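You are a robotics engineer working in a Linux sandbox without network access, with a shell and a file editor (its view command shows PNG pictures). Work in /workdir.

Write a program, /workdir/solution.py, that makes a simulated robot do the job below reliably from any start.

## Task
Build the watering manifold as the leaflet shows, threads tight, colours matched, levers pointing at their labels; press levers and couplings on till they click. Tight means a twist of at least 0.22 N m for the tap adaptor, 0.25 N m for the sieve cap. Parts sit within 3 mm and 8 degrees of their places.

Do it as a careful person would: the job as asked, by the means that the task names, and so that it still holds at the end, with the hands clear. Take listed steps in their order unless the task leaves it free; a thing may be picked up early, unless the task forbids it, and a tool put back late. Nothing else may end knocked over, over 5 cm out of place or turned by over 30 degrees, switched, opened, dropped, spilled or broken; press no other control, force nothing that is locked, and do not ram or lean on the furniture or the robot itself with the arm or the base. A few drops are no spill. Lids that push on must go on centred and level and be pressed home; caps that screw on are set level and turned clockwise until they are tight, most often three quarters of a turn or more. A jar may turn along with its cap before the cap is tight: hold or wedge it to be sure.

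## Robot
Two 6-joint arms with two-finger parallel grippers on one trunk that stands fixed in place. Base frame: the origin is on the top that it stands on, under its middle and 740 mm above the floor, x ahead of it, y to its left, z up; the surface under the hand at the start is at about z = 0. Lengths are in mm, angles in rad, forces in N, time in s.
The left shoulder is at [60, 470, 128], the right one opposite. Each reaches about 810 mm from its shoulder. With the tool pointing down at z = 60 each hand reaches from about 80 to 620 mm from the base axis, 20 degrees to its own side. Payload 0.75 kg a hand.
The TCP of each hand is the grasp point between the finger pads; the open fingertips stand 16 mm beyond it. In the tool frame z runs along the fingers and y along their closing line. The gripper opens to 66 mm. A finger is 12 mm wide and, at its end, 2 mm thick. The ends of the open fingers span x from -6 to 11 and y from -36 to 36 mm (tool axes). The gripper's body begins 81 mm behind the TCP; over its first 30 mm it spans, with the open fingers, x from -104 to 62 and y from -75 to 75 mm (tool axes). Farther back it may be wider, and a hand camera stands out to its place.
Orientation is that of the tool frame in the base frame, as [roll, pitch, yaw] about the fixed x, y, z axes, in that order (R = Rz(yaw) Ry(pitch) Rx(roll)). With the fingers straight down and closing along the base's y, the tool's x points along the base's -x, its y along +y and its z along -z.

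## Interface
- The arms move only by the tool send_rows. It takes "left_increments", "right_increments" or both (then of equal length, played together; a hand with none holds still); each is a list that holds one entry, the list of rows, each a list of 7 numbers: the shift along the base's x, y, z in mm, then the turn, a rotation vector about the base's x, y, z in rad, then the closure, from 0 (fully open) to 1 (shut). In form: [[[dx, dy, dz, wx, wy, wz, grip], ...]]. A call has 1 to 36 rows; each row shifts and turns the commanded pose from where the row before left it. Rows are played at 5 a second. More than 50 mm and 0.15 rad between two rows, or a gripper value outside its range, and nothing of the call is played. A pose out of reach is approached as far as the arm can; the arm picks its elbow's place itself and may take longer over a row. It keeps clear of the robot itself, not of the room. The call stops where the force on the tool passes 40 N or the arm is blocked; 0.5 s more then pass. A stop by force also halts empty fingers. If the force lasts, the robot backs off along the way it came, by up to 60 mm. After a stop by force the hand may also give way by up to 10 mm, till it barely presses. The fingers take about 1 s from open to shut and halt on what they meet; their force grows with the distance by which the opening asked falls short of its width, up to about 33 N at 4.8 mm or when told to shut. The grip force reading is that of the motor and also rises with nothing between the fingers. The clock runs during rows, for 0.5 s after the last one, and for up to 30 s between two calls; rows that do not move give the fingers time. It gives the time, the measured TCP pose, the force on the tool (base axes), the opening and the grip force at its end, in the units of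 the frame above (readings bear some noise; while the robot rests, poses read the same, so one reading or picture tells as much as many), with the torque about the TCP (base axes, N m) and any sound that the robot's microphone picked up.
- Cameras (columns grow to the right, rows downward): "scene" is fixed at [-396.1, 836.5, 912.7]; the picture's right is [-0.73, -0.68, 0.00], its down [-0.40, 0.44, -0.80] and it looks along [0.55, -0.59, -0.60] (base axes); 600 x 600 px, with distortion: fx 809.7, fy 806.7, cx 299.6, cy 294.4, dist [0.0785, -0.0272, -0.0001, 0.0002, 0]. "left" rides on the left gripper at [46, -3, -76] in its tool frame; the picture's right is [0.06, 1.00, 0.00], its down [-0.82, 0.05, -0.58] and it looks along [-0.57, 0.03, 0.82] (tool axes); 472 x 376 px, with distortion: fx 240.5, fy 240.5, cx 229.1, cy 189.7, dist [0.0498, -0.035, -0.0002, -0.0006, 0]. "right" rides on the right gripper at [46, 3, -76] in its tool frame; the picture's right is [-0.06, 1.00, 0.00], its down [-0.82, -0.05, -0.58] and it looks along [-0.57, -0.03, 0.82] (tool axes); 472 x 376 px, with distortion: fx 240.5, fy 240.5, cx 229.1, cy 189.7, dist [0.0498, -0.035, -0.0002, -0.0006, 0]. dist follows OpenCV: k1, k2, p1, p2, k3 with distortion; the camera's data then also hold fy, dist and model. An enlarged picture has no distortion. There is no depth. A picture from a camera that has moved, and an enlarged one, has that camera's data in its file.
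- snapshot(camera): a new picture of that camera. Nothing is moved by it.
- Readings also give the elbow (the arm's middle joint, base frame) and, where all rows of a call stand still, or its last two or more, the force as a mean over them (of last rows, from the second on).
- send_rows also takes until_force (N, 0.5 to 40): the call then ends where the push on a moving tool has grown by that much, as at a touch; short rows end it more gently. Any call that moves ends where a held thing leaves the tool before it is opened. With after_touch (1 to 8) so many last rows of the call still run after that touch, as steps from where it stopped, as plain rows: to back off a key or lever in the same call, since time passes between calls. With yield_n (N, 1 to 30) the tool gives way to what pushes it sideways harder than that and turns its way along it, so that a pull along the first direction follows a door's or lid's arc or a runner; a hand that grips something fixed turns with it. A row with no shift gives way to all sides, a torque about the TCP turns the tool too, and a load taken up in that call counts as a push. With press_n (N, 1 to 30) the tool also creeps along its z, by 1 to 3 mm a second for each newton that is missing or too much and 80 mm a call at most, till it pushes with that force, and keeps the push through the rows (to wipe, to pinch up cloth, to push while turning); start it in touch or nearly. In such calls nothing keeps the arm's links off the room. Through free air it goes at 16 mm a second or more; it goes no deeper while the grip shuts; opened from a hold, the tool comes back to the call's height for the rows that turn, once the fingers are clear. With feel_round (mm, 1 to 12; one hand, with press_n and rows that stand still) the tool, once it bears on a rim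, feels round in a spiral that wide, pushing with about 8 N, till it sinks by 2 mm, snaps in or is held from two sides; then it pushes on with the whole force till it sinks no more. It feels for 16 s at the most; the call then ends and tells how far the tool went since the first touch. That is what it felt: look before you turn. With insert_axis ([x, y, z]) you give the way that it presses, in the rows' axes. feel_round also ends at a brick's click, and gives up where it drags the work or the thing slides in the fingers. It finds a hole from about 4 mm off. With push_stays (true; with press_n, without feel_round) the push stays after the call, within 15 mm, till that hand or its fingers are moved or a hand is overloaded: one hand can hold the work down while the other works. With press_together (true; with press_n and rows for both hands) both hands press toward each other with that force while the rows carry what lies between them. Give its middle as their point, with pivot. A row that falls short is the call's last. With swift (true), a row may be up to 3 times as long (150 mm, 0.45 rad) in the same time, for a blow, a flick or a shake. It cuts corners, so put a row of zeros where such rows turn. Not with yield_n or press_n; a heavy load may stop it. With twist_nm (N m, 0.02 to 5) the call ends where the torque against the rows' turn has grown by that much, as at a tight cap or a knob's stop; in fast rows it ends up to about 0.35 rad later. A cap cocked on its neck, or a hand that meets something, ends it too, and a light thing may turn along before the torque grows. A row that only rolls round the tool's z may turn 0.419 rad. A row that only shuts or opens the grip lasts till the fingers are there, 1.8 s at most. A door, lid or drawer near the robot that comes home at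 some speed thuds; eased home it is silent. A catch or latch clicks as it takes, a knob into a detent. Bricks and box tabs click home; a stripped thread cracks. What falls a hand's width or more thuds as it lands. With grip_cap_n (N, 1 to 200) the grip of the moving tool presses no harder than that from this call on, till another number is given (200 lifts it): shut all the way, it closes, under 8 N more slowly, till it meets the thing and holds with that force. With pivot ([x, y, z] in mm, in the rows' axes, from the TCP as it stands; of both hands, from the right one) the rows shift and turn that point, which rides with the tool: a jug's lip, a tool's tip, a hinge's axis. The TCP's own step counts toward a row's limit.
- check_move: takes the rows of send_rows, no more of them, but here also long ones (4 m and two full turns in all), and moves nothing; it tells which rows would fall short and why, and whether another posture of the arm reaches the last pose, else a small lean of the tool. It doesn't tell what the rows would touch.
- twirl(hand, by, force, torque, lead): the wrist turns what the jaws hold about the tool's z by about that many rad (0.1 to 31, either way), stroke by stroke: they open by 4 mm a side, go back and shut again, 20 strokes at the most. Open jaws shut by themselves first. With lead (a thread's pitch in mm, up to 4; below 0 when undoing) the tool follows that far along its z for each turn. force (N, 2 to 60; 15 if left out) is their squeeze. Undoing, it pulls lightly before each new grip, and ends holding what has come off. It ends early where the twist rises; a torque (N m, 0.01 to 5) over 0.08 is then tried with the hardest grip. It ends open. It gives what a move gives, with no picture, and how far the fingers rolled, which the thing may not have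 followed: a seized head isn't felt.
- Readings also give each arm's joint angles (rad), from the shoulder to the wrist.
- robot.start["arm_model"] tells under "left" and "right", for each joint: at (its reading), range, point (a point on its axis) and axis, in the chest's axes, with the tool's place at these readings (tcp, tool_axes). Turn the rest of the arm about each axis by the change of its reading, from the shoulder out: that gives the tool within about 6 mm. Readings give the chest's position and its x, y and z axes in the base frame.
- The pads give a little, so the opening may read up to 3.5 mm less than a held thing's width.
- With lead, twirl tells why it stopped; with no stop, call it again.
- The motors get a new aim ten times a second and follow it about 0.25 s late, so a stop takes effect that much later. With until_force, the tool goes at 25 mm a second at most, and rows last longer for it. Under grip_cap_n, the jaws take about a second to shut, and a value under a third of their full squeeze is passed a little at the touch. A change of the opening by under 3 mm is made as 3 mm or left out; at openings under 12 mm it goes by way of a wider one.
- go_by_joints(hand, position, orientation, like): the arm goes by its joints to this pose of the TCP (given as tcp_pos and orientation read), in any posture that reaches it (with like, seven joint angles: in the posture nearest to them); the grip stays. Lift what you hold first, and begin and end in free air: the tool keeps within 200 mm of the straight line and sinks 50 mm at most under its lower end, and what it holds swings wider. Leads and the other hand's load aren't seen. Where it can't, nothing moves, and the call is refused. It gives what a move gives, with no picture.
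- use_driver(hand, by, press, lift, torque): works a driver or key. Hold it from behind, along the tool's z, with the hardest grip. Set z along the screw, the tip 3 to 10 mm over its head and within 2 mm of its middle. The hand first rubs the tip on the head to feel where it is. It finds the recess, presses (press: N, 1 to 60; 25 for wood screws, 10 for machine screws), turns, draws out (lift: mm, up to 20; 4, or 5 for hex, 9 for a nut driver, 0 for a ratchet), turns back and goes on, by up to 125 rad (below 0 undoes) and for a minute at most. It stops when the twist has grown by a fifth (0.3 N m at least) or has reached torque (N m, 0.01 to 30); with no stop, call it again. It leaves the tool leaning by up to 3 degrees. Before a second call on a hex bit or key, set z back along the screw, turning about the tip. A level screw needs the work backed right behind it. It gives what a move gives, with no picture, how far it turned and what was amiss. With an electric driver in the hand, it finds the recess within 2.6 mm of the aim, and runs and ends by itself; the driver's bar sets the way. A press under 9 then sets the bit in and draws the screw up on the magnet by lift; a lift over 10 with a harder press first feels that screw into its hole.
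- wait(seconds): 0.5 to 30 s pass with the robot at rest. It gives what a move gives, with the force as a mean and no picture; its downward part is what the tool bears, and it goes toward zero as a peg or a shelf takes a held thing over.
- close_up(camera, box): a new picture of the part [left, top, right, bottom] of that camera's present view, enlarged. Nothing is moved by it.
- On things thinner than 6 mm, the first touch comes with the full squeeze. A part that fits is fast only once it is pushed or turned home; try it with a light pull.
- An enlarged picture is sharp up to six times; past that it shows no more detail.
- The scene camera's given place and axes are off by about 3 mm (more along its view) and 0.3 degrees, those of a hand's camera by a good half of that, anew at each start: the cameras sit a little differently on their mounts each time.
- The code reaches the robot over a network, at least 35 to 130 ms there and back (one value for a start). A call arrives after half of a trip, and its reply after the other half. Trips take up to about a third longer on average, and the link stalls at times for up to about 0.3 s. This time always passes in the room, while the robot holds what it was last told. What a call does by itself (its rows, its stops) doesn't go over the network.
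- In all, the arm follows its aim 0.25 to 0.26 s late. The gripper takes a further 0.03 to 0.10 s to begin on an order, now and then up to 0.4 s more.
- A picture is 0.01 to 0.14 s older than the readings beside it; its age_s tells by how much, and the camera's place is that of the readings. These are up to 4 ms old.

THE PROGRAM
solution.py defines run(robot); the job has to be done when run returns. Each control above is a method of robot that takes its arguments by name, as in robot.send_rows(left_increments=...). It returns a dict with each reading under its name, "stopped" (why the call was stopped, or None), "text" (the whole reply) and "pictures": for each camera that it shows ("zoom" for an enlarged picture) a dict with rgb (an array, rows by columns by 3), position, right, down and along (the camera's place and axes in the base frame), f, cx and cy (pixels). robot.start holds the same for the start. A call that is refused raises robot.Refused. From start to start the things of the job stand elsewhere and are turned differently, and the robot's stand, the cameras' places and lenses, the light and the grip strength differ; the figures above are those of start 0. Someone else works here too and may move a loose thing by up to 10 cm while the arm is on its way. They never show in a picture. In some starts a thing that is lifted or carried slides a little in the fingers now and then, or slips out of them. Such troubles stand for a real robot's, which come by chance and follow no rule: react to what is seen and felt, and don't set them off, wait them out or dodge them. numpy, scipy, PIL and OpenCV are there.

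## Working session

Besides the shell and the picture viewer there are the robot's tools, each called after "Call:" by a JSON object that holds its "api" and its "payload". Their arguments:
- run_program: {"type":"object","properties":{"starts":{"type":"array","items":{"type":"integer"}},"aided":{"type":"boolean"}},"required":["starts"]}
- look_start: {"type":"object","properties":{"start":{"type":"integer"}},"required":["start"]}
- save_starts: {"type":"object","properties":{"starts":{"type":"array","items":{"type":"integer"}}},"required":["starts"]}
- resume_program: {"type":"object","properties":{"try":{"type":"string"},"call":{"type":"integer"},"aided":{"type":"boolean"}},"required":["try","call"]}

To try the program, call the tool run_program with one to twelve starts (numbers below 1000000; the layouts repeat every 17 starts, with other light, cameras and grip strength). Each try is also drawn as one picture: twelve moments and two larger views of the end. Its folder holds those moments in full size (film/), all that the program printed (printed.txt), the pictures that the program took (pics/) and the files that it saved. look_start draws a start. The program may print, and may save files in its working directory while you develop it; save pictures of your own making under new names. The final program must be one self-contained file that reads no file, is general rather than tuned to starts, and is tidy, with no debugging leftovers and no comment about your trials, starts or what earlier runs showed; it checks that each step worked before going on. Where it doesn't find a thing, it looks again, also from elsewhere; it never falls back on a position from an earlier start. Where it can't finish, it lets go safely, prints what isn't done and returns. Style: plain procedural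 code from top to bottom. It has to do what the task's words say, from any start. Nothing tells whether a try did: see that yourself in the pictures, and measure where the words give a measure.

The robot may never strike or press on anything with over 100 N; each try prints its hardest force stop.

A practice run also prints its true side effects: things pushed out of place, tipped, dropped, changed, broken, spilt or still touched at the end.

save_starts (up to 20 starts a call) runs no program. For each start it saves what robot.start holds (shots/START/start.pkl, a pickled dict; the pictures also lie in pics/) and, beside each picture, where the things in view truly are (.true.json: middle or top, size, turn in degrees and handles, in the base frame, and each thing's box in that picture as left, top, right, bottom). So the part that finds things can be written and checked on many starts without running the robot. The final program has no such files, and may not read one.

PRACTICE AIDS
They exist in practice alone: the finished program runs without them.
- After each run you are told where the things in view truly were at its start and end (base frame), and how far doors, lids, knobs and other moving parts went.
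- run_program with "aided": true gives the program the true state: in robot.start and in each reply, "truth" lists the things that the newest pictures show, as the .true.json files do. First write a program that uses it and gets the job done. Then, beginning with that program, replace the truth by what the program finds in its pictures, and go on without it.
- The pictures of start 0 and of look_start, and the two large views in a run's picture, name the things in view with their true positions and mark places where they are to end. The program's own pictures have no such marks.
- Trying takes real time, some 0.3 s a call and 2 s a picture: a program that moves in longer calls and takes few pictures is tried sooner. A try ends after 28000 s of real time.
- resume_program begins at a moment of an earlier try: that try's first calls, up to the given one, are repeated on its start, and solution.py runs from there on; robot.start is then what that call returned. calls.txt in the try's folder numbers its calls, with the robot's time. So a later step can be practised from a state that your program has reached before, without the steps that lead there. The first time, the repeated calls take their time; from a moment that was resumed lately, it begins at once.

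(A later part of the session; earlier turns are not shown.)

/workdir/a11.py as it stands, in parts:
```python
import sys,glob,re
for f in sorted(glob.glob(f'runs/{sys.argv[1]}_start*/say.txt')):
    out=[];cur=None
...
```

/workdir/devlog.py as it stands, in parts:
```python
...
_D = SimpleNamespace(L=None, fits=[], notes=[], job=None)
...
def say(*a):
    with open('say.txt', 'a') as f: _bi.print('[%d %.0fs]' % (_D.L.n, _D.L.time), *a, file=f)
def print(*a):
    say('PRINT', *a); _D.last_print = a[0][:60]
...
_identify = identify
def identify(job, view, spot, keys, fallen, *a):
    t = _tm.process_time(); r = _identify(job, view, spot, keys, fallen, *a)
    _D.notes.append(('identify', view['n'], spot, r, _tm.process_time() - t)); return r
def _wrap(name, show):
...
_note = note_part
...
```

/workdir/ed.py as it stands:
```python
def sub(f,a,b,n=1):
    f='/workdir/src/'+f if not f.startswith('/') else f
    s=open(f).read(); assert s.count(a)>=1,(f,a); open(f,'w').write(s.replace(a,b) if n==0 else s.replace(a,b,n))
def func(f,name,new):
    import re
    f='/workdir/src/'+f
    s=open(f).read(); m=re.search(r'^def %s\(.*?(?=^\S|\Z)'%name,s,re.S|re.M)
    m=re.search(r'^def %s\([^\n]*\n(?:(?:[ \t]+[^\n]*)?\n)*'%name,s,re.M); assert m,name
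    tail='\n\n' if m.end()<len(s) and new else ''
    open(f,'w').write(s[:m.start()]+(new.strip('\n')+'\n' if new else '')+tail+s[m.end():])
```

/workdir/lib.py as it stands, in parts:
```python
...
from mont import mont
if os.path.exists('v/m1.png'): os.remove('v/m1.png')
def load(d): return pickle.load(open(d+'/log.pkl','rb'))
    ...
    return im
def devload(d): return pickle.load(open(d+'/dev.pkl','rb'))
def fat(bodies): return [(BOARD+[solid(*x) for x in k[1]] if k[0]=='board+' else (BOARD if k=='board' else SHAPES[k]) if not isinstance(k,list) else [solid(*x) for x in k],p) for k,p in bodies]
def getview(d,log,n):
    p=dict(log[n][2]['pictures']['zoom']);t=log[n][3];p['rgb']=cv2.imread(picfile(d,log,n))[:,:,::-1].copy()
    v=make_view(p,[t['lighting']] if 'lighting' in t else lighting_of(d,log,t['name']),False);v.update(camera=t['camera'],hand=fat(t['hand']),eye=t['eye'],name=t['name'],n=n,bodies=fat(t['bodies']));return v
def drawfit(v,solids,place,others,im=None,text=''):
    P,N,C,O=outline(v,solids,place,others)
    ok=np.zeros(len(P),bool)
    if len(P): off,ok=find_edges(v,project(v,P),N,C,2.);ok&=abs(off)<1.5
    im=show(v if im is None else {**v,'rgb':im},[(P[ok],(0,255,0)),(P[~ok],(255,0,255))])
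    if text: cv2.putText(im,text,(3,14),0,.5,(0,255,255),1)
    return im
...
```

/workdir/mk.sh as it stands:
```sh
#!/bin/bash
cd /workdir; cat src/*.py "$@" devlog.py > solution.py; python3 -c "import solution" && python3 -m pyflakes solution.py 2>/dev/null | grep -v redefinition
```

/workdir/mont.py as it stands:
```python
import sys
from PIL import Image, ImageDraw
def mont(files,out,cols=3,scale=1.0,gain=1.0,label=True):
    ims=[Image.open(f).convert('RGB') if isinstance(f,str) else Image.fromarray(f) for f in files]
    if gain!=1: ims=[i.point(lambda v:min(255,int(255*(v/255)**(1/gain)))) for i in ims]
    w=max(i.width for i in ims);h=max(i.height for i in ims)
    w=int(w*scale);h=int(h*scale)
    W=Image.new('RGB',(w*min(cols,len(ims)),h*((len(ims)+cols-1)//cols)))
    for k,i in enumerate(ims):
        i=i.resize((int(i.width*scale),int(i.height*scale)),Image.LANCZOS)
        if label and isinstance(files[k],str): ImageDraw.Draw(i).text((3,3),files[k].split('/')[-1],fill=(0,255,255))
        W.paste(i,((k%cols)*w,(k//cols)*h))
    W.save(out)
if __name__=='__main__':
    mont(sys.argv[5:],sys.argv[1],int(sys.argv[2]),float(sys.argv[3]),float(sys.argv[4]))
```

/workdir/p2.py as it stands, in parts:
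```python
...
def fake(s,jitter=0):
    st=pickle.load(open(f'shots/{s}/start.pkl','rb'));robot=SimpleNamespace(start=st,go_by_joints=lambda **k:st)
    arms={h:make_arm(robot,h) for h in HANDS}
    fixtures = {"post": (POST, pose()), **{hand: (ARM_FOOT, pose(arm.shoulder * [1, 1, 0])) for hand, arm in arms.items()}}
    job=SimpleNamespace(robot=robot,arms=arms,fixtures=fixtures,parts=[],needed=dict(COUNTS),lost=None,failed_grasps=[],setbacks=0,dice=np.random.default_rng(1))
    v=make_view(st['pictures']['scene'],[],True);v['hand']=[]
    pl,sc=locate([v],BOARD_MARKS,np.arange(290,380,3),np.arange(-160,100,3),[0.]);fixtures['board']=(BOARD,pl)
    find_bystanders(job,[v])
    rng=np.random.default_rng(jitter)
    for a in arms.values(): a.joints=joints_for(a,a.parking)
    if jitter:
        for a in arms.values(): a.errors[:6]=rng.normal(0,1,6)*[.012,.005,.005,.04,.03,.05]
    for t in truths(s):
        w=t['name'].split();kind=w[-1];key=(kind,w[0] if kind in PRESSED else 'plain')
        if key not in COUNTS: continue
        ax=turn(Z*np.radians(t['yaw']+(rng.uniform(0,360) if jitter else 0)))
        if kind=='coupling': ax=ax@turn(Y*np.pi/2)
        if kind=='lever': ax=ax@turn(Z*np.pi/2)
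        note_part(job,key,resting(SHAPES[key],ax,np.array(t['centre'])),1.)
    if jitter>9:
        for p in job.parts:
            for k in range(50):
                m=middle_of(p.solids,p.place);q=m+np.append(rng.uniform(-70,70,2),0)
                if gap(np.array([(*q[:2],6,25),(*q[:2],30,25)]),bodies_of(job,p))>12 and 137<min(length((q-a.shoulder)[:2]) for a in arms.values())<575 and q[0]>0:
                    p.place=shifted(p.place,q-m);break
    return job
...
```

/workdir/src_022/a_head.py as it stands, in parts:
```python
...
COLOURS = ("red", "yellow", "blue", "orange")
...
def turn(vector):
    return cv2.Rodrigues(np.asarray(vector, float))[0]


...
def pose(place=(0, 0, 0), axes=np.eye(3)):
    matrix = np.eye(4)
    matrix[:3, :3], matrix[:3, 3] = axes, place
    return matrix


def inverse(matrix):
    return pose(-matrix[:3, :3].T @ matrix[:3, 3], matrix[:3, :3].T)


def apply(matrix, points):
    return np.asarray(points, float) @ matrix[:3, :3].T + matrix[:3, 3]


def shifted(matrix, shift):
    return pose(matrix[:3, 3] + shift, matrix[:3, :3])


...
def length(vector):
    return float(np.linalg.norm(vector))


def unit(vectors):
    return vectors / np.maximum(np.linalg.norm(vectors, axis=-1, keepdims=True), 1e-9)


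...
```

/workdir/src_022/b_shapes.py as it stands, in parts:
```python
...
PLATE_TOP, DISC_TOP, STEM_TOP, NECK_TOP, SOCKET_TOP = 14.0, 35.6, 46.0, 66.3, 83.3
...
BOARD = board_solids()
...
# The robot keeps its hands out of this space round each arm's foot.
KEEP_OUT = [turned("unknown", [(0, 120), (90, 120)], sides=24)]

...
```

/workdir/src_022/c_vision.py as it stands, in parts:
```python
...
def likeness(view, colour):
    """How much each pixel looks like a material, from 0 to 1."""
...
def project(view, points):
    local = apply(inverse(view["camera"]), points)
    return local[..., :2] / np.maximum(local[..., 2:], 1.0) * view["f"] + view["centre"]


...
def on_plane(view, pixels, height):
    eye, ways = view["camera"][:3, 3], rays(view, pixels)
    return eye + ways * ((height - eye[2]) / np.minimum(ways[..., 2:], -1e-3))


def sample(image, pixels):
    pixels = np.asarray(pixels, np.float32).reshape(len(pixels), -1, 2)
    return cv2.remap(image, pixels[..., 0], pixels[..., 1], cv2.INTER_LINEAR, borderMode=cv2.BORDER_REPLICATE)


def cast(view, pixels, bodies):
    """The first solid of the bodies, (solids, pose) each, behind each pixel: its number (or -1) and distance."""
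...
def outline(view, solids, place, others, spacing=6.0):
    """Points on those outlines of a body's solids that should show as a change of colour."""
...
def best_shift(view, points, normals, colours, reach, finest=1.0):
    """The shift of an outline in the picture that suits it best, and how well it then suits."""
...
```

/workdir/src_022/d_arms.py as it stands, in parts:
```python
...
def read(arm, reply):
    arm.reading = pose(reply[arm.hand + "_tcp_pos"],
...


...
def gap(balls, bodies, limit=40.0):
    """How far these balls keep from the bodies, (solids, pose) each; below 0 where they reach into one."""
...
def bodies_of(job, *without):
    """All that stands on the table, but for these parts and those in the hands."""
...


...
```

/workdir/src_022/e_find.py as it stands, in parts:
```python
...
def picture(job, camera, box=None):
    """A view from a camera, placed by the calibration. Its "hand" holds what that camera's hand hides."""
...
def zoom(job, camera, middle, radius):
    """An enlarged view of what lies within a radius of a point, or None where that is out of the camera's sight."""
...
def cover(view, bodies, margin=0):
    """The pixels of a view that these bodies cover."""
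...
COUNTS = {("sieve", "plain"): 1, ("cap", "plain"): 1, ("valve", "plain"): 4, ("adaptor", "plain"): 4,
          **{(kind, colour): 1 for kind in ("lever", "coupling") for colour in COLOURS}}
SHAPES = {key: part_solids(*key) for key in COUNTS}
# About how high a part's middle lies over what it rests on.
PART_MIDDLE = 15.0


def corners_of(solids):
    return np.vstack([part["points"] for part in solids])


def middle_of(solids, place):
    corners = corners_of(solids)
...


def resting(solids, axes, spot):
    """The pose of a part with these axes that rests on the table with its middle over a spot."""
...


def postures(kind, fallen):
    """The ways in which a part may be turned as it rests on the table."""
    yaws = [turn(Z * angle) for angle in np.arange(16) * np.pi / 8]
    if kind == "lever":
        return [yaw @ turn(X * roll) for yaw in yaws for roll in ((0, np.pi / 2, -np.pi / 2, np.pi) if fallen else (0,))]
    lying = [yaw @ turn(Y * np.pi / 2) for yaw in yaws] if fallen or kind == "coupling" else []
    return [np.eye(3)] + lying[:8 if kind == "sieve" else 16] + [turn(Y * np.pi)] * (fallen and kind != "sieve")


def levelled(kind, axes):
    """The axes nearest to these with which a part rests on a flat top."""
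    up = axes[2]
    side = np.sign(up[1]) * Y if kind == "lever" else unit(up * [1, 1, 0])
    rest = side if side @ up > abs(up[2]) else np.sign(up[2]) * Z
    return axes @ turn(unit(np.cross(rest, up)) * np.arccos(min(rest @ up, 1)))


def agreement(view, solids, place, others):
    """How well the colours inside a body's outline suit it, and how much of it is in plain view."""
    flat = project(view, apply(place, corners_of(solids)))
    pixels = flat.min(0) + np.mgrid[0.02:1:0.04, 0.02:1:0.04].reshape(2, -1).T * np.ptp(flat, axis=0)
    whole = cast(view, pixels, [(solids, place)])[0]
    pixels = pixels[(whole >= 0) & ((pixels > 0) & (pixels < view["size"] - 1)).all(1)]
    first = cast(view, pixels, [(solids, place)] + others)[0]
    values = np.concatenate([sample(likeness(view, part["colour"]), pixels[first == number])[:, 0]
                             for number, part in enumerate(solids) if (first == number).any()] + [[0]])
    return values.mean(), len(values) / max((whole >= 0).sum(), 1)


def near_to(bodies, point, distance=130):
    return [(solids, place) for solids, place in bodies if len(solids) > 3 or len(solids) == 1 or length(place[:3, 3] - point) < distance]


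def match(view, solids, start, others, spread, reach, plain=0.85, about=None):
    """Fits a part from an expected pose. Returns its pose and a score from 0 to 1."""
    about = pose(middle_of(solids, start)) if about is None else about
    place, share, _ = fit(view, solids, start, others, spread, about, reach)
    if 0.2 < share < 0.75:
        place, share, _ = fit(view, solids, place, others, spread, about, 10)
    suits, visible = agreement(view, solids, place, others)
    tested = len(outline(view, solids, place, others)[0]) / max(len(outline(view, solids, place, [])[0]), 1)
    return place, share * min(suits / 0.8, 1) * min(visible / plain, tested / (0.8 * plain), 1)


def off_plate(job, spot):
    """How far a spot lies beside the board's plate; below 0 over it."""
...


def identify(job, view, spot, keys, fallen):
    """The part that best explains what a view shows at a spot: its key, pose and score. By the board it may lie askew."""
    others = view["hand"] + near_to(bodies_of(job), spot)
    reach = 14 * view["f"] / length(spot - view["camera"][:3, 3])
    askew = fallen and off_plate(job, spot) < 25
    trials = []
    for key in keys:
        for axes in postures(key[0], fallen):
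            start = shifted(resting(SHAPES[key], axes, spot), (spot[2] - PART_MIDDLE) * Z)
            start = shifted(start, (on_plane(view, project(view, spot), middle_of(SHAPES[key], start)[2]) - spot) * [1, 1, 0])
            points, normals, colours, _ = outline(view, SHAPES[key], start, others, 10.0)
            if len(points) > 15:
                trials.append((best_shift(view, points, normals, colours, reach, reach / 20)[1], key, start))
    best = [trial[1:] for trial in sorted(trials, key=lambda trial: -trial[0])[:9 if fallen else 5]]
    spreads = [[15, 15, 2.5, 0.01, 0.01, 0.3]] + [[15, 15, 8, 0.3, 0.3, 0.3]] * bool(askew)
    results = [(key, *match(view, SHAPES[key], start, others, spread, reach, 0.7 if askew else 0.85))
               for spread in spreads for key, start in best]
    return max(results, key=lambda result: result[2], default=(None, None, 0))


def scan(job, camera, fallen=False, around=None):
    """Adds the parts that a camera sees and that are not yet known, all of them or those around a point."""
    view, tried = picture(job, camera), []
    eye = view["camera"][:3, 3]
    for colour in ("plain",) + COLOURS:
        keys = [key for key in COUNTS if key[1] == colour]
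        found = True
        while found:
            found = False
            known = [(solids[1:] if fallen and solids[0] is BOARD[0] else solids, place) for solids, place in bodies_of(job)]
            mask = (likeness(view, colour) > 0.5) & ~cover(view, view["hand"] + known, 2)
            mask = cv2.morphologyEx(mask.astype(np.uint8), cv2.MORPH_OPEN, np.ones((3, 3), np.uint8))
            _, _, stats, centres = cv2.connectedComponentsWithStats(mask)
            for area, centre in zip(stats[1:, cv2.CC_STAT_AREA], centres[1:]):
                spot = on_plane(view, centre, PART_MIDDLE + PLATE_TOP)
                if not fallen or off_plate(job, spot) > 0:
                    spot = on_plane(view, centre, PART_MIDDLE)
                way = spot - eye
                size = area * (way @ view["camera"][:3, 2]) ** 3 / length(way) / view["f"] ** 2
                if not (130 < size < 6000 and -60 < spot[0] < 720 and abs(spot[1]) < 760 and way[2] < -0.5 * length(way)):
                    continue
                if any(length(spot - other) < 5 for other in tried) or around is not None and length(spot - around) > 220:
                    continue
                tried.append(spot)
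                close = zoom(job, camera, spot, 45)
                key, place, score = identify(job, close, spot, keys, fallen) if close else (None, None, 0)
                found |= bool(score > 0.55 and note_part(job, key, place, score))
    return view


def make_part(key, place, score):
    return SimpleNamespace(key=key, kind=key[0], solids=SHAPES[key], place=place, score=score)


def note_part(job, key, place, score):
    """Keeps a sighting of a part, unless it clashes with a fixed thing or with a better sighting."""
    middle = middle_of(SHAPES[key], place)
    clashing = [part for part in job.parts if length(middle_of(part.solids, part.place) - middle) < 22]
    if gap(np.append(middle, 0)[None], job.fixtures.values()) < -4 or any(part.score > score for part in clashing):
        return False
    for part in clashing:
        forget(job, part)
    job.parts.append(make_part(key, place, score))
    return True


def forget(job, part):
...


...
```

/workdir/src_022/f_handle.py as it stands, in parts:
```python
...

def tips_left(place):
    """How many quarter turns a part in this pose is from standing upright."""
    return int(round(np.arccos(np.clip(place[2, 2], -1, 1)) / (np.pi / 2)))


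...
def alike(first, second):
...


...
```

```bash
cd /workdir; export OMP_NUM_THREADS=1; cat ed.py; cat > e_tmp.py <<'E'
from ed import *
sub('b_shapes.py','[(0, 120), (90, 120)]','[(0, 131), (90, 131)]')
sub('e_find.py','''PART_MIDDLE = 15.0
''','''PART_MIDDLE = 15.0
# How far a part that lies on its side dips toward its thin end.
DIPS = {"valve": 0.19, "lever": 0.14}
# The outline of these parts is the same both ways up: radii just inside and outside the hollow in their underside.
HOLLOWS = {"cap": (20.5, 24.0), "lever": (2.4, 6.5)}
# The score of a sighting that needs no second look.
SURE = 0.75
''')
func('e_find.py','postures','''def tips_left(place):
    """How many quarter turns a part in this pose is from standing upright."""
    return int(round(np.arccos(np.clip(place[2, 2], -1, 1)) / (np.pi / 2)))
''')
func('f_handle.py','tips_left','')
func('e_find.py','levelled','''def levelled(kind, axes):
    """The axes nearest to these with which a part has an end or a side squarely up."""
    up = axes[2]
    side = np.sign(up[1]) * Y if kind == "lever" else unit(up * [1, 1, 0])
    rest = side if side @ up > abs(up[2]) else np.sign(up[2]) * Z
    return axes @ turn(unit(np.cross(rest, up)) * np.arccos(min(rest @ up, 1)))


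def at_rest(kind, axes):
    """The axes nearest to these with which a part rests on a flat top."""
    axes = levelled(kind, axes[:3, :3])
    thick_end = axes[:, 0 if kind == "lever" else 2]
    return turn(np.cross(thick_end, Z) * DIPS.get(kind, 0) * (tips_left(axes) == 1)) @ axes


def postures(kind, fallen):
    """The ways in which a part may be turned as it rests on the table, as far as its outline tells them apart."""
    yaws = [turn(Z * angle) for angle in np.arange(16) * np.pi / 8]
    if kind == "lever":
        return [at_rest(kind, yaw @ turn(X * roll)) for yaw in yaws for roll in (0, np.pi / 2)[:1 + fallen]]
    lying = [at_rest(kind, yaw @ turn(Y * np.pi / 2)) for yaw in yaws] if fallen or kind == "coupling" else []
    return [np.eye(3)] + (lying[:8] if kind in ("sieve", "cap") else lying + [turn(Y * np.pi)] * fallen)


def right_way_up(view, key, place, others):
    """A part's pose, turned over if the end that faces the camera shows a hollow where it should have none, or the reverse."""
    solids, facing = SHAPES[key], unit(apply(inverse(place), view["camera"][:3, 3]))[2]
    if key[0] not in HOLLOWS or abs(facing) < 0.45:
        return place
    top, circle = corners_of(solids)[:, 2].max() * Z, np.array([turn(Z * angle) @ X for angle in np.arange(24) * np.pi / 12])
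    inner, outer = (project(view, apply(place, radius * circle + top * (facing > 0))) for radius in HOLLOWS[key[0]])
    seen = np.isin(cast(view, outer, [(solids, place)] + others)[0], range(len(solids)))
    seen &= ((outer > 0) & (outer < view["size"])).all(1)
    steps = abs(np.log(sample(view["light"], inner) / sample(view["light"], outer)))[seen]
    return place @ pose(top, turn(X * np.pi)) if seen.sum() > 12 and (np.median(steps) > 0.07) == (facing > 0) else place
''')
E
python3 e_tmp.py; cat > b4.py <<'E'
from lib import *
import sys
# hollow statistic on all cap/lever fits
def stat(view,key,place,others):
    solids, facing = SHAPES[key], unit(apply(inverse(place), view["camera"][:3, 3]))[2]
    top, circle = corners_of(solids)[:, 2].max() * Z, np.array([turn(Z * angle) @ X for angle in np.arange(24) * np.pi / 12])
    inner, outer = (project(view, apply(place, radius * circle + top * (facing > 0))) for radius in HOLLOWS[key[0]])
    seen = np.isin(cast(view, outer, [(solids, place)] + others)[0], range(len(solids)))
    seen &= ((outer > 0) & (outer < view["size"])).all(1)
    steps = abs(np.log(sample(view["light"], inner) / sample(view["light"], outer)))[seen]
    return facing,seen.sum(),np.median(steps) if seen.any() else 0,inner,outer
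out=[]
for d in sorted(glob.glob(f'runs/{sys.argv[1]}_start*')):
    if not os.path.exists(d+'/dev.pkl'): continue
    log=load(d);D=devload(d)
    F={}
    for f in D['fits']:
        if isinstance(f['key'],tuple) and f['key'][0] in HOLLOWS and f['share']>.5 and f['spread'][0]>=5 and f['spread'][1]>=5 and (f['n'] not in F or f['share']>F[f['n']]['share']): F[f['n']]=f
    for n,f in F.items():
        v=getview(d,log,n);o=fat(f['others'])
        if agreement(v,SHAPES[f['key']],f['place'],o)[0]<.6: continue
        fc,k,st,i,ou=stat(v,f['key'],f['place'],o)
        if abs(fc)>.45 and k>12: out.append((f['key'][0],st,d,n,fc,k,f['share'],i,ou))
pickle.dump(out,open('v/h.pkl','wb'))
for kind in HOLLOWS:
    s=np.array([o[1] for o in out if o[0]==kind]);print(kind,len(s),np.histogram(s,[0,.01,.02,.03,.04,.05,.07,.1,.15,.2,.3,.5,3])[0])
ims=[]
for o in sorted([o for o in out if float(sys.argv[2])<o[1]<float(sys.argv[3])],key=lambda o:o[1])[:24]:
    log=load(o[2]);im=getview(o[2],log,o[3])['rgb'].astype(np.uint8).copy()
    for u in np.vstack(o[7:9]): cv2.circle(im,tuple(int(x) for x in u),1,(0,255,0),-1)
    cv2.putText(im,'%s:%d %.3f f%.2f'%(o[2].split('start')[1],o[3],o[1],o[4]),(3,18),0,.7,(0,255,255),2);ims.append(cv2.resize(im,(472,376)))
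if ims: mont(ims,'v/m1.png',6,.53,1.5)
E
python3 b4.py 022 .03 .2
```

```text
def sub(f,a,b,n=1):
    f='/workdir/src/'+f if not f.startswith('/') else f
    s=open(f).read(); assert s.count(a)>=1,(f,a); open(f,'w').write(s.replace(a,b) if n==0 else s.replace(a,b,n))
def func(f,name,new):
    import re
    f='/workdir/src/'+f
    s=open(f).read(); m=re.search(r'^def %s\(.*?(?=^\S|\Z)'%name,s,re.S|re.M)
    m=re.search(r'^def %s\([^\n]*\n(?:(?:[ \t]+[^\n]*)?\n)*'%name,s,re.M); assert m,name
    tail='\n\n' if m.end()<len(s) and new else ''
    open(f,'w').write(s[:m.start()]+(new.strip('\n')+'\n' if new else '')+tail+s[m.end():])
cap 109 [10 21  5  6  6  4  3  1  0  5 18 30]
lever 276 [73 74 25  7  3  5 10  9  3  3  1 63]
```

View /workdir/v/m1.png

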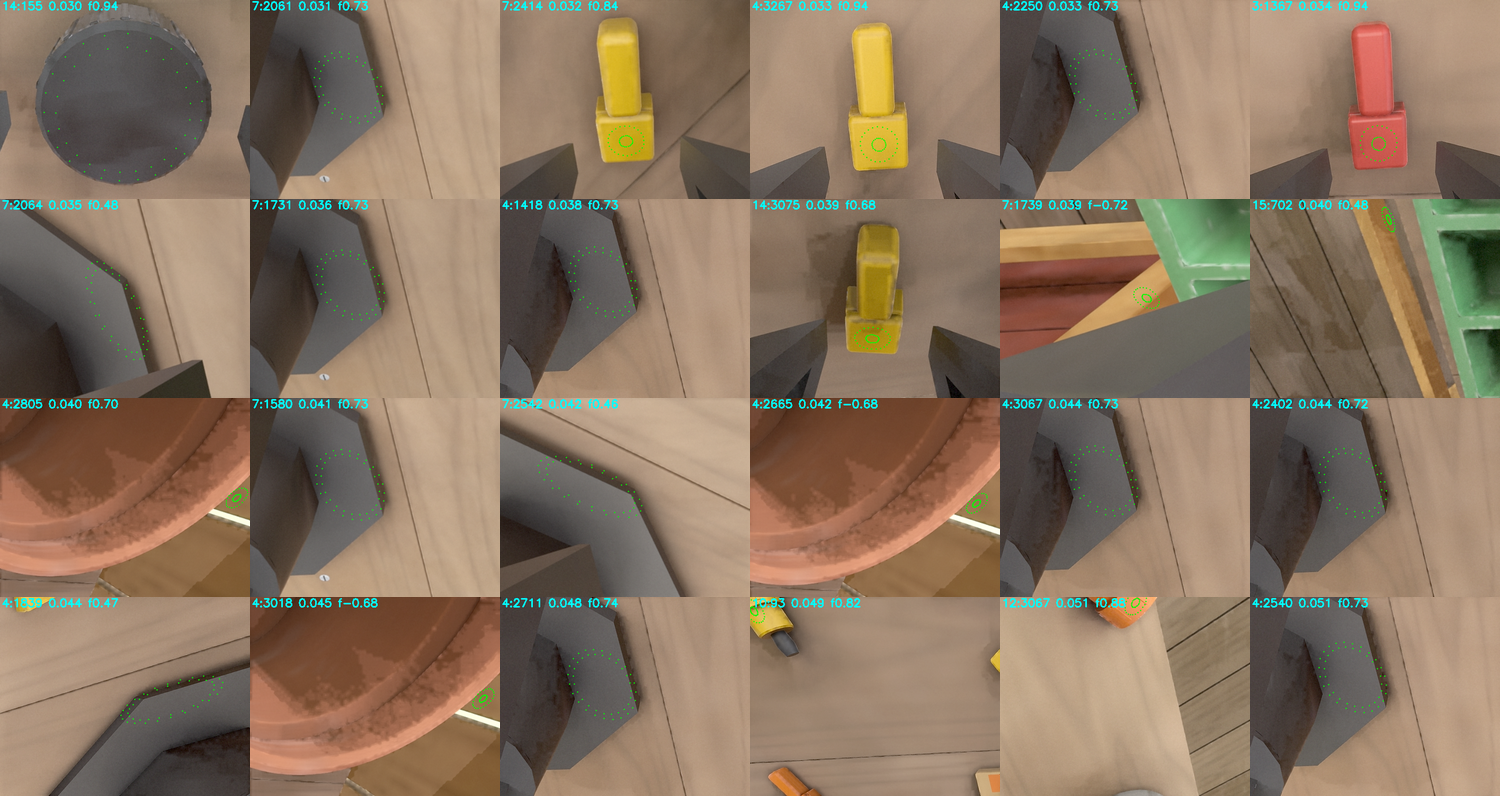

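```bash
cd /workdir; export OMP_NUM_THREADS=1; python3 b4.py 022 .085 .32
```

```text
cap 109 [10 21  5  6  6  4  3  1  0  5 18 30]
lever 276 [73 74 25  7  3  5 10  9  3  3  1 63]
```

View /workdir/v/m1.png

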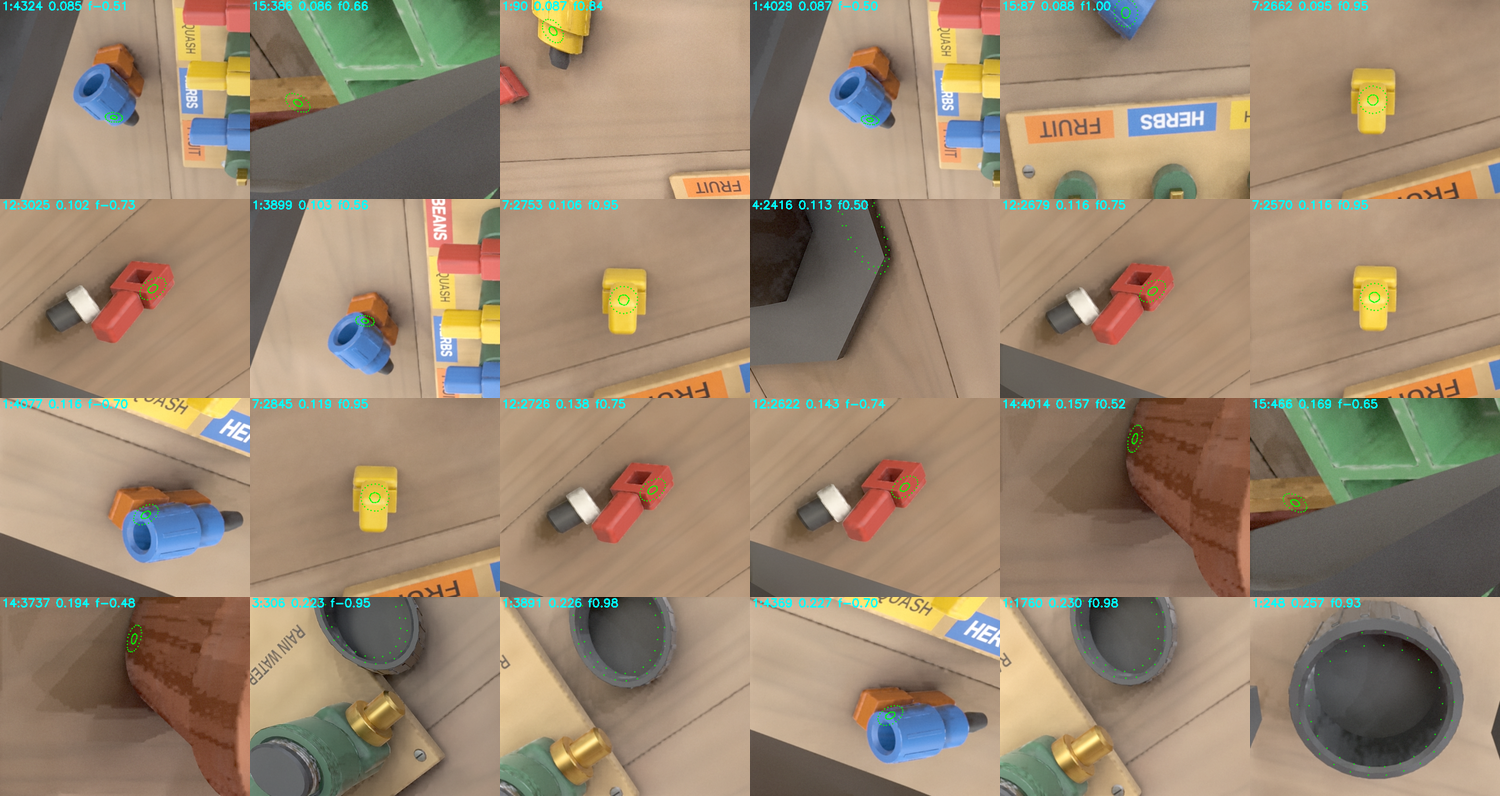

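```bash
cd /workdir; export OMP_NUM_THREADS=1; cat > e_tmp.py <<'E'
from ed import *
sub('e_find.py','> 0.07) == (facing','> 0.12) == (facing')
func('e_find.py','levelled','''def levelled(kind, axes):
    """The axes nearest to these with which a part has an end or a side squarely up."""
    up = axes[2]
    sides = [X, Y] if kind == "lever" else [unit(up * [1, 1, 0])]
    rest = max((sign * side for side in sides + [Z] for sign in (1, -1)), key=lambda side: side @ up)
    return axes @ turn(unit(np.cross(rest, up)) * np.arccos(min(rest @ up, 1)))
''')
func('e_find.py','postures','''def postures(kind, fallen):
    """The ways in which a part may be turned as it rests on the table, as far as its outline tells them apart."""
    yaws = [turn(Z * angle) for angle in np.arange(16) * np.pi / 8]
    tipped = [at_rest(kind, yaw @ turn(Y * np.pi / 2)) for yaw in yaws]
    if kind == "lever":
        return yaws + (tipped[:8] + [at_rest(kind, yaw @ turn(X * np.pi / 2)) for yaw in yaws]) * fallen
    if kind in ("sieve", "cap"):
        return yaws[:1] + tipped[:8] * fallen
    return yaws[:1] + tipped * (fallen or kind == "coupling") + [turn(Y * np.pi)] * fallen
''')
func('e_find.py','identify','''def identify(job, view, bodies, spot, keys, fallen):
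    """The part that best explains what a view shows at a spot: its key, pose and score. A fallen one may lie askew."""
    others = view["hand"] + near_to(bodies, spot)
    reach = 14 * view["f"] / length(spot - view["camera"][:3, 3])
    trials = []
    for key in keys:
        for axes in postures(key[0], fallen):
            start = shifted(resting(SHAPES[key], axes, spot), (spot[2] - PART_MIDDLE) * Z)
            start = shifted(start, (on_plane(view, project(view, spot), middle_of(SHAPES[key], start)[2]) - spot) * [1, 1, 0])
            points, normals, colours, _ = outline(view, SHAPES[key], start, others, 10.0)
            if len(points) > 15:
                trials.append((best_shift(view, points, normals, colours, reach, reach / 20)[1], key, start))
    if not trials:
        return None, None, 0
    best = [trial[1:] for trial in sorted(trials, key=lambda trial: -trial[0])[:9 if fallen else 5]]
    plain = 0.7 if fallen else 0.85
    results = [(key, *match(view, SHAPES[key], start, others, [15, 15, 2.5, 0.01, 0.01, 0.3], reach, plain)) for key, start in best]
    if fallen and max(result[2] for result in results) < 0.85:
        results += [(key, *match(view, SHAPES[key], start, others, ASKEW, reach, plain)) for key, start in best]
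    key, place, score = max(results, key=lambda result: result[2])
    return key, right_way_up(view, key, place, others), score
''')
sub('e_find.py','''SURE = 0.75
''','''SURE = 0.75
# How far off its expected pose a part may be that leans on something.
ASKEW = [15, 15, 8, 0.3, 0.3, 0.3]
''')
func('e_find.py','scan','''def scan(job, camera, fallen=False, around=None):
    """Adds the parts that a camera sees and that are not yet known for sure, all of them or those around a point."""
    view, tried = picture(job, camera), []
    eye = view["camera"][:3, 3]
    for colour in ("plain",) + COLOURS:
        keys = [key for key in COUNTS if key[1] == colour and job.needed[key]]
        found = bool(keys)
        while found:
            found = False
            bodies = bodies_of(job, *(part for part in job.parts if part.fallen and part.score < SURE))
            known = [(solids[1:] if fallen and solids[0] is BOARD[0] else solids, place) for solids, place in bodies]
            mask = (likeness(view, colour) > 0.5) & ~cover(view, view["hand"] + known, 2)
            mask = cv2.morphologyEx(mask.astype(np.uint8), cv2.MORPH_OPEN, np.ones((3, 3), np.uint8))
            _, _, stats, centres = cv2.connectedComponentsWithStats(mask)
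            for area, centre in zip(stats[1:, cv2.CC_STAT_AREA], centres[1:]):
                spot = on_plane(view, centre, PART_MIDDLE + PLATE_TOP)
                if not fallen or off_plate(job, spot) > 0:
                    spot = on_plane(view, centre, PART_MIDDLE)
                way = spot - eye
                size = area * (way @ view["camera"][:3, 2]) ** 3 / length(way) / view["f"] ** 2
                if not (130 < size < 6000 and -80 < spot[0] < 720 and abs(spot[1]) < 690 and way[2] < -0.5 * length(way)):
                    continue
                if any(length(spot - other) < 5 for other in tried) or around is not None and length(spot - around) > 220:
                    continue
                tried.append(spot)
                close = zoom(job, camera, spot, 45)
                key, place, score = identify(job, close, bodies, spot, keys, fallen) if close else (None, None, 0)
                found |= bool(score > 0.55 and note_part(job, make_part(key, place, score, fallen)))
    return view
''')
func('e_find.py','make_part','''def make_part(key, place, score, fallen=False):
    return SimpleNamespace(key=key, kind=key[0], solids=SHAPES[key], place=place, score=score, fallen=fallen)
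''')
func('e_find.py','note_part','''def note_part(job, part):
    """Keeps a sighting of a part, unless it clashes with a fixed thing or with a better sighting."""
    middle = middle_of(part.solids, part.place)
    clashing = [other for other in job.parts if length(middle_of(other.solids, other.place) - middle) < 20]
    if gap(np.append(middle, 0)[None], job.fixtures.values()) < -4 or any(other.score > part.score for other in clashing):
        return False
    for other in clashing:
        forget(job, other)
    job.parts.append(part)
    return True
''')
sub('devlog.py','''def identify(job, view, spot, keys, fallen, *a):
    t = _tm.process_time(); r = _identify(job, view, spot, keys, fallen, *a)
    _D.notes.append(('identify', view['n'], spot, r, _tm.process_time() - t)); return r'''.replace('\n','\n'),'x') if 0 else None
s=open('devlog.py').read()
s=s.replace("def identify(job, view, spot, keys, fallen, *a):\n    t = _tm.process_time(); r = _identify(job, view, spot, keys, fallen, *a)","def identify(job, view, bodies, spot, keys, fallen, *a):\n    t = _tm.process_time(); r = _identify(job, view, bodies, spot, keys, fallen, *a)")
s=s.replace("""def note_part(job, key, place, score):
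    r = _note(job, key, place, score)
""","""def note_part(job, part):
    r = _note(job, part); key, place, score = part.key, part.place, part.score
""")
open('devlog.py','w').write(s)
s=open('p2.py').read();s=s.replace("note_part(job,key,resting(SHAPES[key],ax,np.array(t['centre'])),1.)","note_part(job,make_part(key,resting(SHAPES[key],ax,np.array(t['centre'])),1.))");open('p2.py','w').write(s)
E
python3 e_tmp.py; cat > b5.py <<'E'
from lib import *
import sys,time
# re-run identify (fallen) on the drop test's pictures
out=[]
for s in sys.argv[2:]:
    d=f'runs/{sys.argv[1]}_start{s}'
    log=load(d);D=devload(d);seen=[]
    first=min(int(l[1:].split()[0]) for l in open(d+'/say.txt') if 'prepare' in l)
    for k,n,spot,(key,pl,sc),t in [x for x in D['notes'] if x[0]=='identify' and x[1]>first]:
        if not key: continue
        v=getview(d,log,n);cam=v['camera'][:3,3]
        if any(length(spot-a)<8 and length(cam-b)<20 for a,b in seen): continue
        seen.append((spot,cam))
        if abs(spot[1])>690: continue
        job=SimpleNamespace();t0=time.process_time()
        k2,p2,s2=identify(job,v,v['bodies'],spot,[k for k in COUNTS if k[1]==key[1]],True)
        T=log[n][2].get('truth') or []
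        m=middle_of(SHAPES[k2],p2) if k2 else spot
        tr=min(T,key=lambda t:length(m-t['centre']),default=None)
        out.append(dict(d=d,n=n,spot=spot,old=(key,pl,sc),new=(k2,p2,s2),truth=tr,cpu=time.process_time()-t0))
    pickle.dump(out,open(f'v/b5_{sys.argv[2]}.pkl','wb'))
E
(python3 b5.py 022 1 3 4 7 & python3 b5.py 022 10 12 14 15; wait) 2>&1 | tail
```

```text
(no output)
```

```bash
cd /workdir; export OMP_NUM_THREADS=1; cat > b6.py <<'E'
from lib import *
import sys
O=sum((pickle.load(open(f,'rb')) for f in glob.glob('v/b5_*.pkl')),[])
print(len(O),'cpu',np.percentile([o['cpu'] for o in O],[50,90,100]))
NAME={'valve':'check valve','adaptor':'tap adaptor','sieve':'mesh sieve','lever':'lever','coupling':'coupling','cap':'cap'}
good=[];bad=[];low=[]
for o in O:
    k,p,s=o['new'];t=o['truth']
    if not k: continue
    m=middle_of(SHAPES[k],p);tilt=np.degrees(np.arccos(np.clip(p[2,2],-1,1)))
    ok=t and NAME[k[0]] in t['name'] and length((m-t['centre'])[:2])<14 and abs(m[2]-t['centre'][2])<6 and (abs(tilt-t['tilt'])<12 or k[0]=='sieve')
    near=t and length((o['spot']-t['centre'])[:2])<25
    o['txt']='%s:%d %s %.2f (was %.2f) z%.0f t%.0f'%(o['d'].split('start')[1],o['n'],k[0][:3],s,o['old'][2],m[2],tilt)+(' |%s z%.0f t%.0f'%(t['name'].split()[-1][:3],t['centre'][2],t['tilt']) if near else '')
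    if s>.55: (good if ok else bad).append(o)
    elif near: low.append(o)
print('good',len(good),np.histogram([o['new'][2] for o in good],[.55,.65,.75,.85,1.01])[0],'bad',len(bad),'low',len(low))
L={'bad':bad,'low':low,'good':sorted(good,key=lambda o:o['new'][2])}[sys.argv[1]][int(sys.argv[2]):][:24];ims=[];c={}
for o in L:
    if o['d'] not in c: c={o['d']:load(o['d'])}
    v=getview(o['d'],c[o['d']],o['n']);k,p,s=o['new'];im=cv2.resize(drawfit(v,SHAPES[k],p,v['hand']+v['bodies']),(472,376))
    cv2.putText(im,o['txt'][:30],(3,22),0,.75,(0,255,255),2);cv2.putText(im,o['txt'][30:],(3,48),0,.75,(0,255,255),2);ims.append(im)
mont(ims,'v/m1.png',6,.53,1.3)
E
python3 b6.py bad 0
```

```text
752 cpu [0.924 1.162 1.498]
good 328 [ 17  44  67 200] bad 136 low 95
```

View /workdir/v/m1.png

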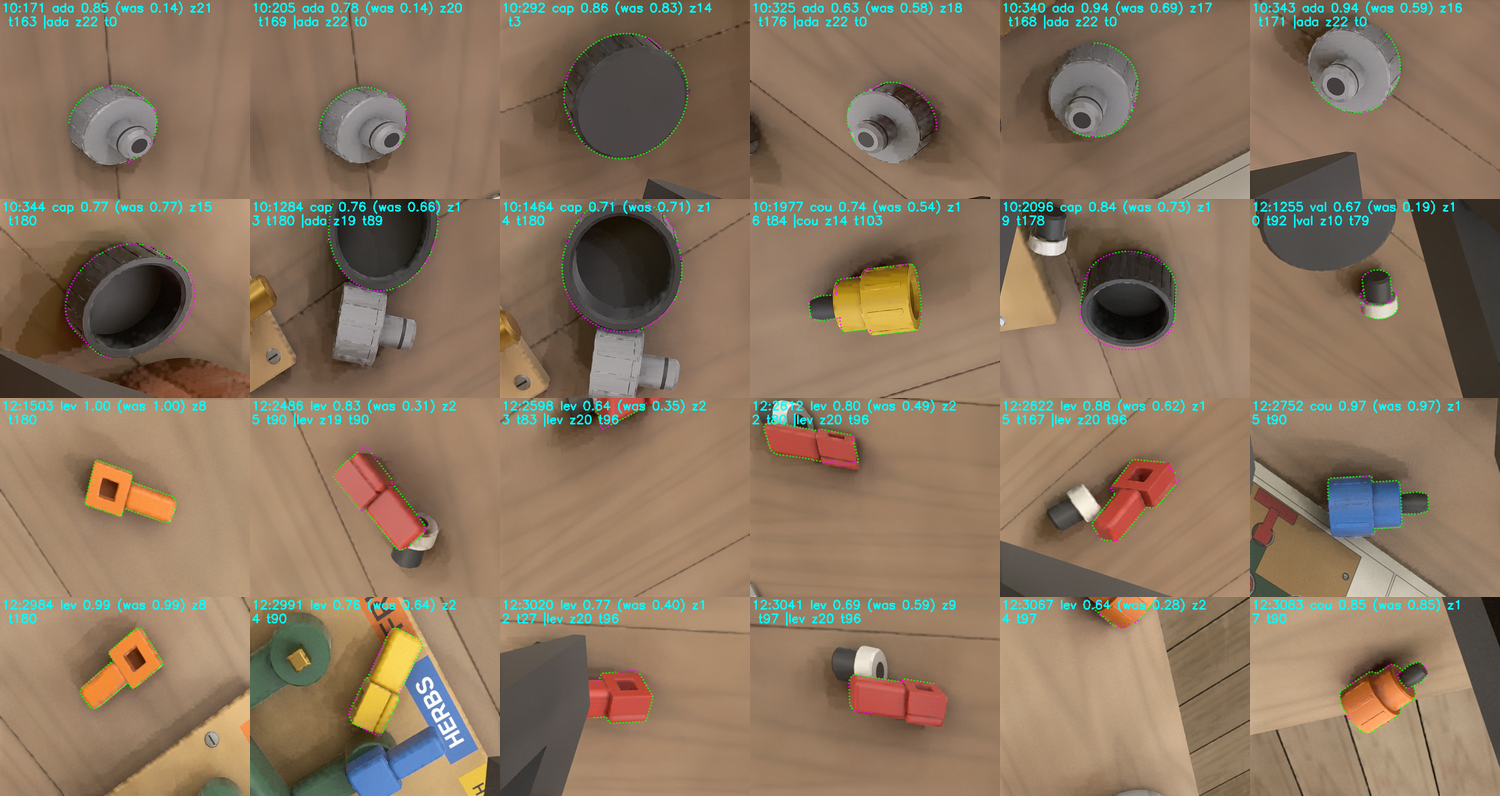

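```bash
cd /workdir; export OMP_NUM_THREADS=1; cat > e_tmp.py <<'E'
from ed import *
func('e_find.py','postures','''def postures(kind, fallen):
    """The ways in which a part may be turned as it rests on the table, as far as its outline tells them apart."""
    yaws = [turn(Z * angle) for angle in np.arange(16) * np.pi / 8]
    tipped = [at_rest(kind, yaw @ turn(Y * np.pi / 2)) for yaw in yaws]
    if kind == "lever":
        return yaws + (tipped[:8] + [at_rest(kind, yaw @ turn(X * np.pi / 2)) for yaw in yaws]) * fallen
    upturned = [turn(Y * np.pi)] * (fallen and kind in ("cap", "valve"))
    return yaws[:1] + tipped[:8 if kind == "sieve" else 16] * (fallen or kind == "coupling") + upturned
''')
E
python3 e_tmp.py; cat > b7.py <<'E'
from lib import *
import sys
NAME={'valve':'check valve','adaptor':'tap adaptor','sieve':'mesh sieve','lever':'lever','coupling':'coupling','cap':'cap'}
out=[]
for d in sorted(glob.glob('runs/022_start*'))[1:]:
    log=load(d);seen=[]
    for n,e in enumerate(log):
        if e[0]!='close_up' or e[1]['box'][:2]!=[0,0] or e[1]['box'][2]<470 or e[1]['camera']=='scene': continue
        B=e[3]['bodies'];cam=e[3]['camera']
        if sum(alike(cam,c) for c in seen)>1: continue
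        seen.append(cam);v=getview(d,log,n);T=e[2].get('truth') or []
        for i,(k,p) in enumerate(B):
            if not(isinstance(k,tuple) and k in SHAPES) or k[0]=='cap': continue
            m=middle_of(SHAPES[k],p);u=project(v,m)
            if (u<10).any() or (u>v['size']-10).any() or apply(inverse(v['camera']),m)[2]<50: continue
            su,vis=agreement(v,SHAPES[k],p,v['hand']+[b for j,b in enumerate(v['bodies']) if j!=i])
            if vis<.8: continue
            ts=[t for t in T if NAME[k[0]] in t['name'] and (k[1]=='plain' or k[1] in t['name'])]
            dist=min([length((m-t['centre'])[:2]) for t in ts],default=-1)
            out.append((k,su,dist,length(m-cam[:3,3]),d,n,p,len(ts)))
pickle.dump(out,open('v/b7.pkl','wb'))
for kind in NAME:
    for lo,hi in ((0,330),(330,450),(450,900)):
        a=[o[1] for o in out if o[0][0]==kind and 0<=o[2]<13 and lo<o[3]<hi];b=[o[1] for o in out if o[0][0]==kind and o[2]>=25 and lo<o[3]<hi and o[7]==COUNTS[o[0]]]
        if a: print(kind,lo,len(a),np.percentile(a,[0,1,5,50]),'absent',len(b),np.percentile(b,[50,90,100]) if b else '')
E
python3 b7.py
```

```text
Traceback (most recent call last):
  File "/workdir/b7.py", line 13, in <module>
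    if not(isinstance(k,tuple) and k in SHAPES) or k[0]=='cap': continue
                                   ^^^^^^^^^^^
TypeError: unhashable type: 'list'
```

```bash
cd /workdir; export OMP_NUM_THREADS=1; sed -i "s/if not(isinstance(k,tuple) and k in SHAPES) or k\[0\]=='cap'/if not(isinstance(k,tuple) and k[0] in NAME) or k[0]=='cap'/" b7.py; python3 b7.py
```

```text
valve 0 10 [0.241 0.243 0.251 0.432] absent 0 
valve 330 308 [0.    0.219 0.303 0.688] absent 4 [0. 0. 0.]
valve 450 97 [0.183 0.198 0.376 0.556] absent 0 
adaptor 0 29 [0.471 0.515 0.638 0.73 ] absent 0 
adaptor 330 337 [0.324 0.635 0.682 0.832] absent 0 
adaptor 450 142 [0.555 0.666 0.7   0.858] absent 0 
sieve 0 1 [0.893 0.893 0.893 0.893] absent 0 
sieve 330 27 [0.584 0.624 0.753 0.846] absent 0 
sieve 450 9 [0.683 0.685 0.693 0.823] absent 0 
lever 0 10 [0.483 0.484 0.488 0.646] absent 0 
lever 330 194 [0.416 0.477 0.562 0.882] absent 0 
lever 450 226 [0.    0.239 0.531 0.819] absent 0 
coupling 0 21 [0.669 0.672 0.681 0.763] absent 1 [0. 0. 0.]
coupling 330 431 [0.421 0.605 0.659 0.879] absent 38 [0.    0.118 0.182]
coupling 450 316 [0.44  0.594 0.649 0.806] absent 1 [0. 0. 0.]
```

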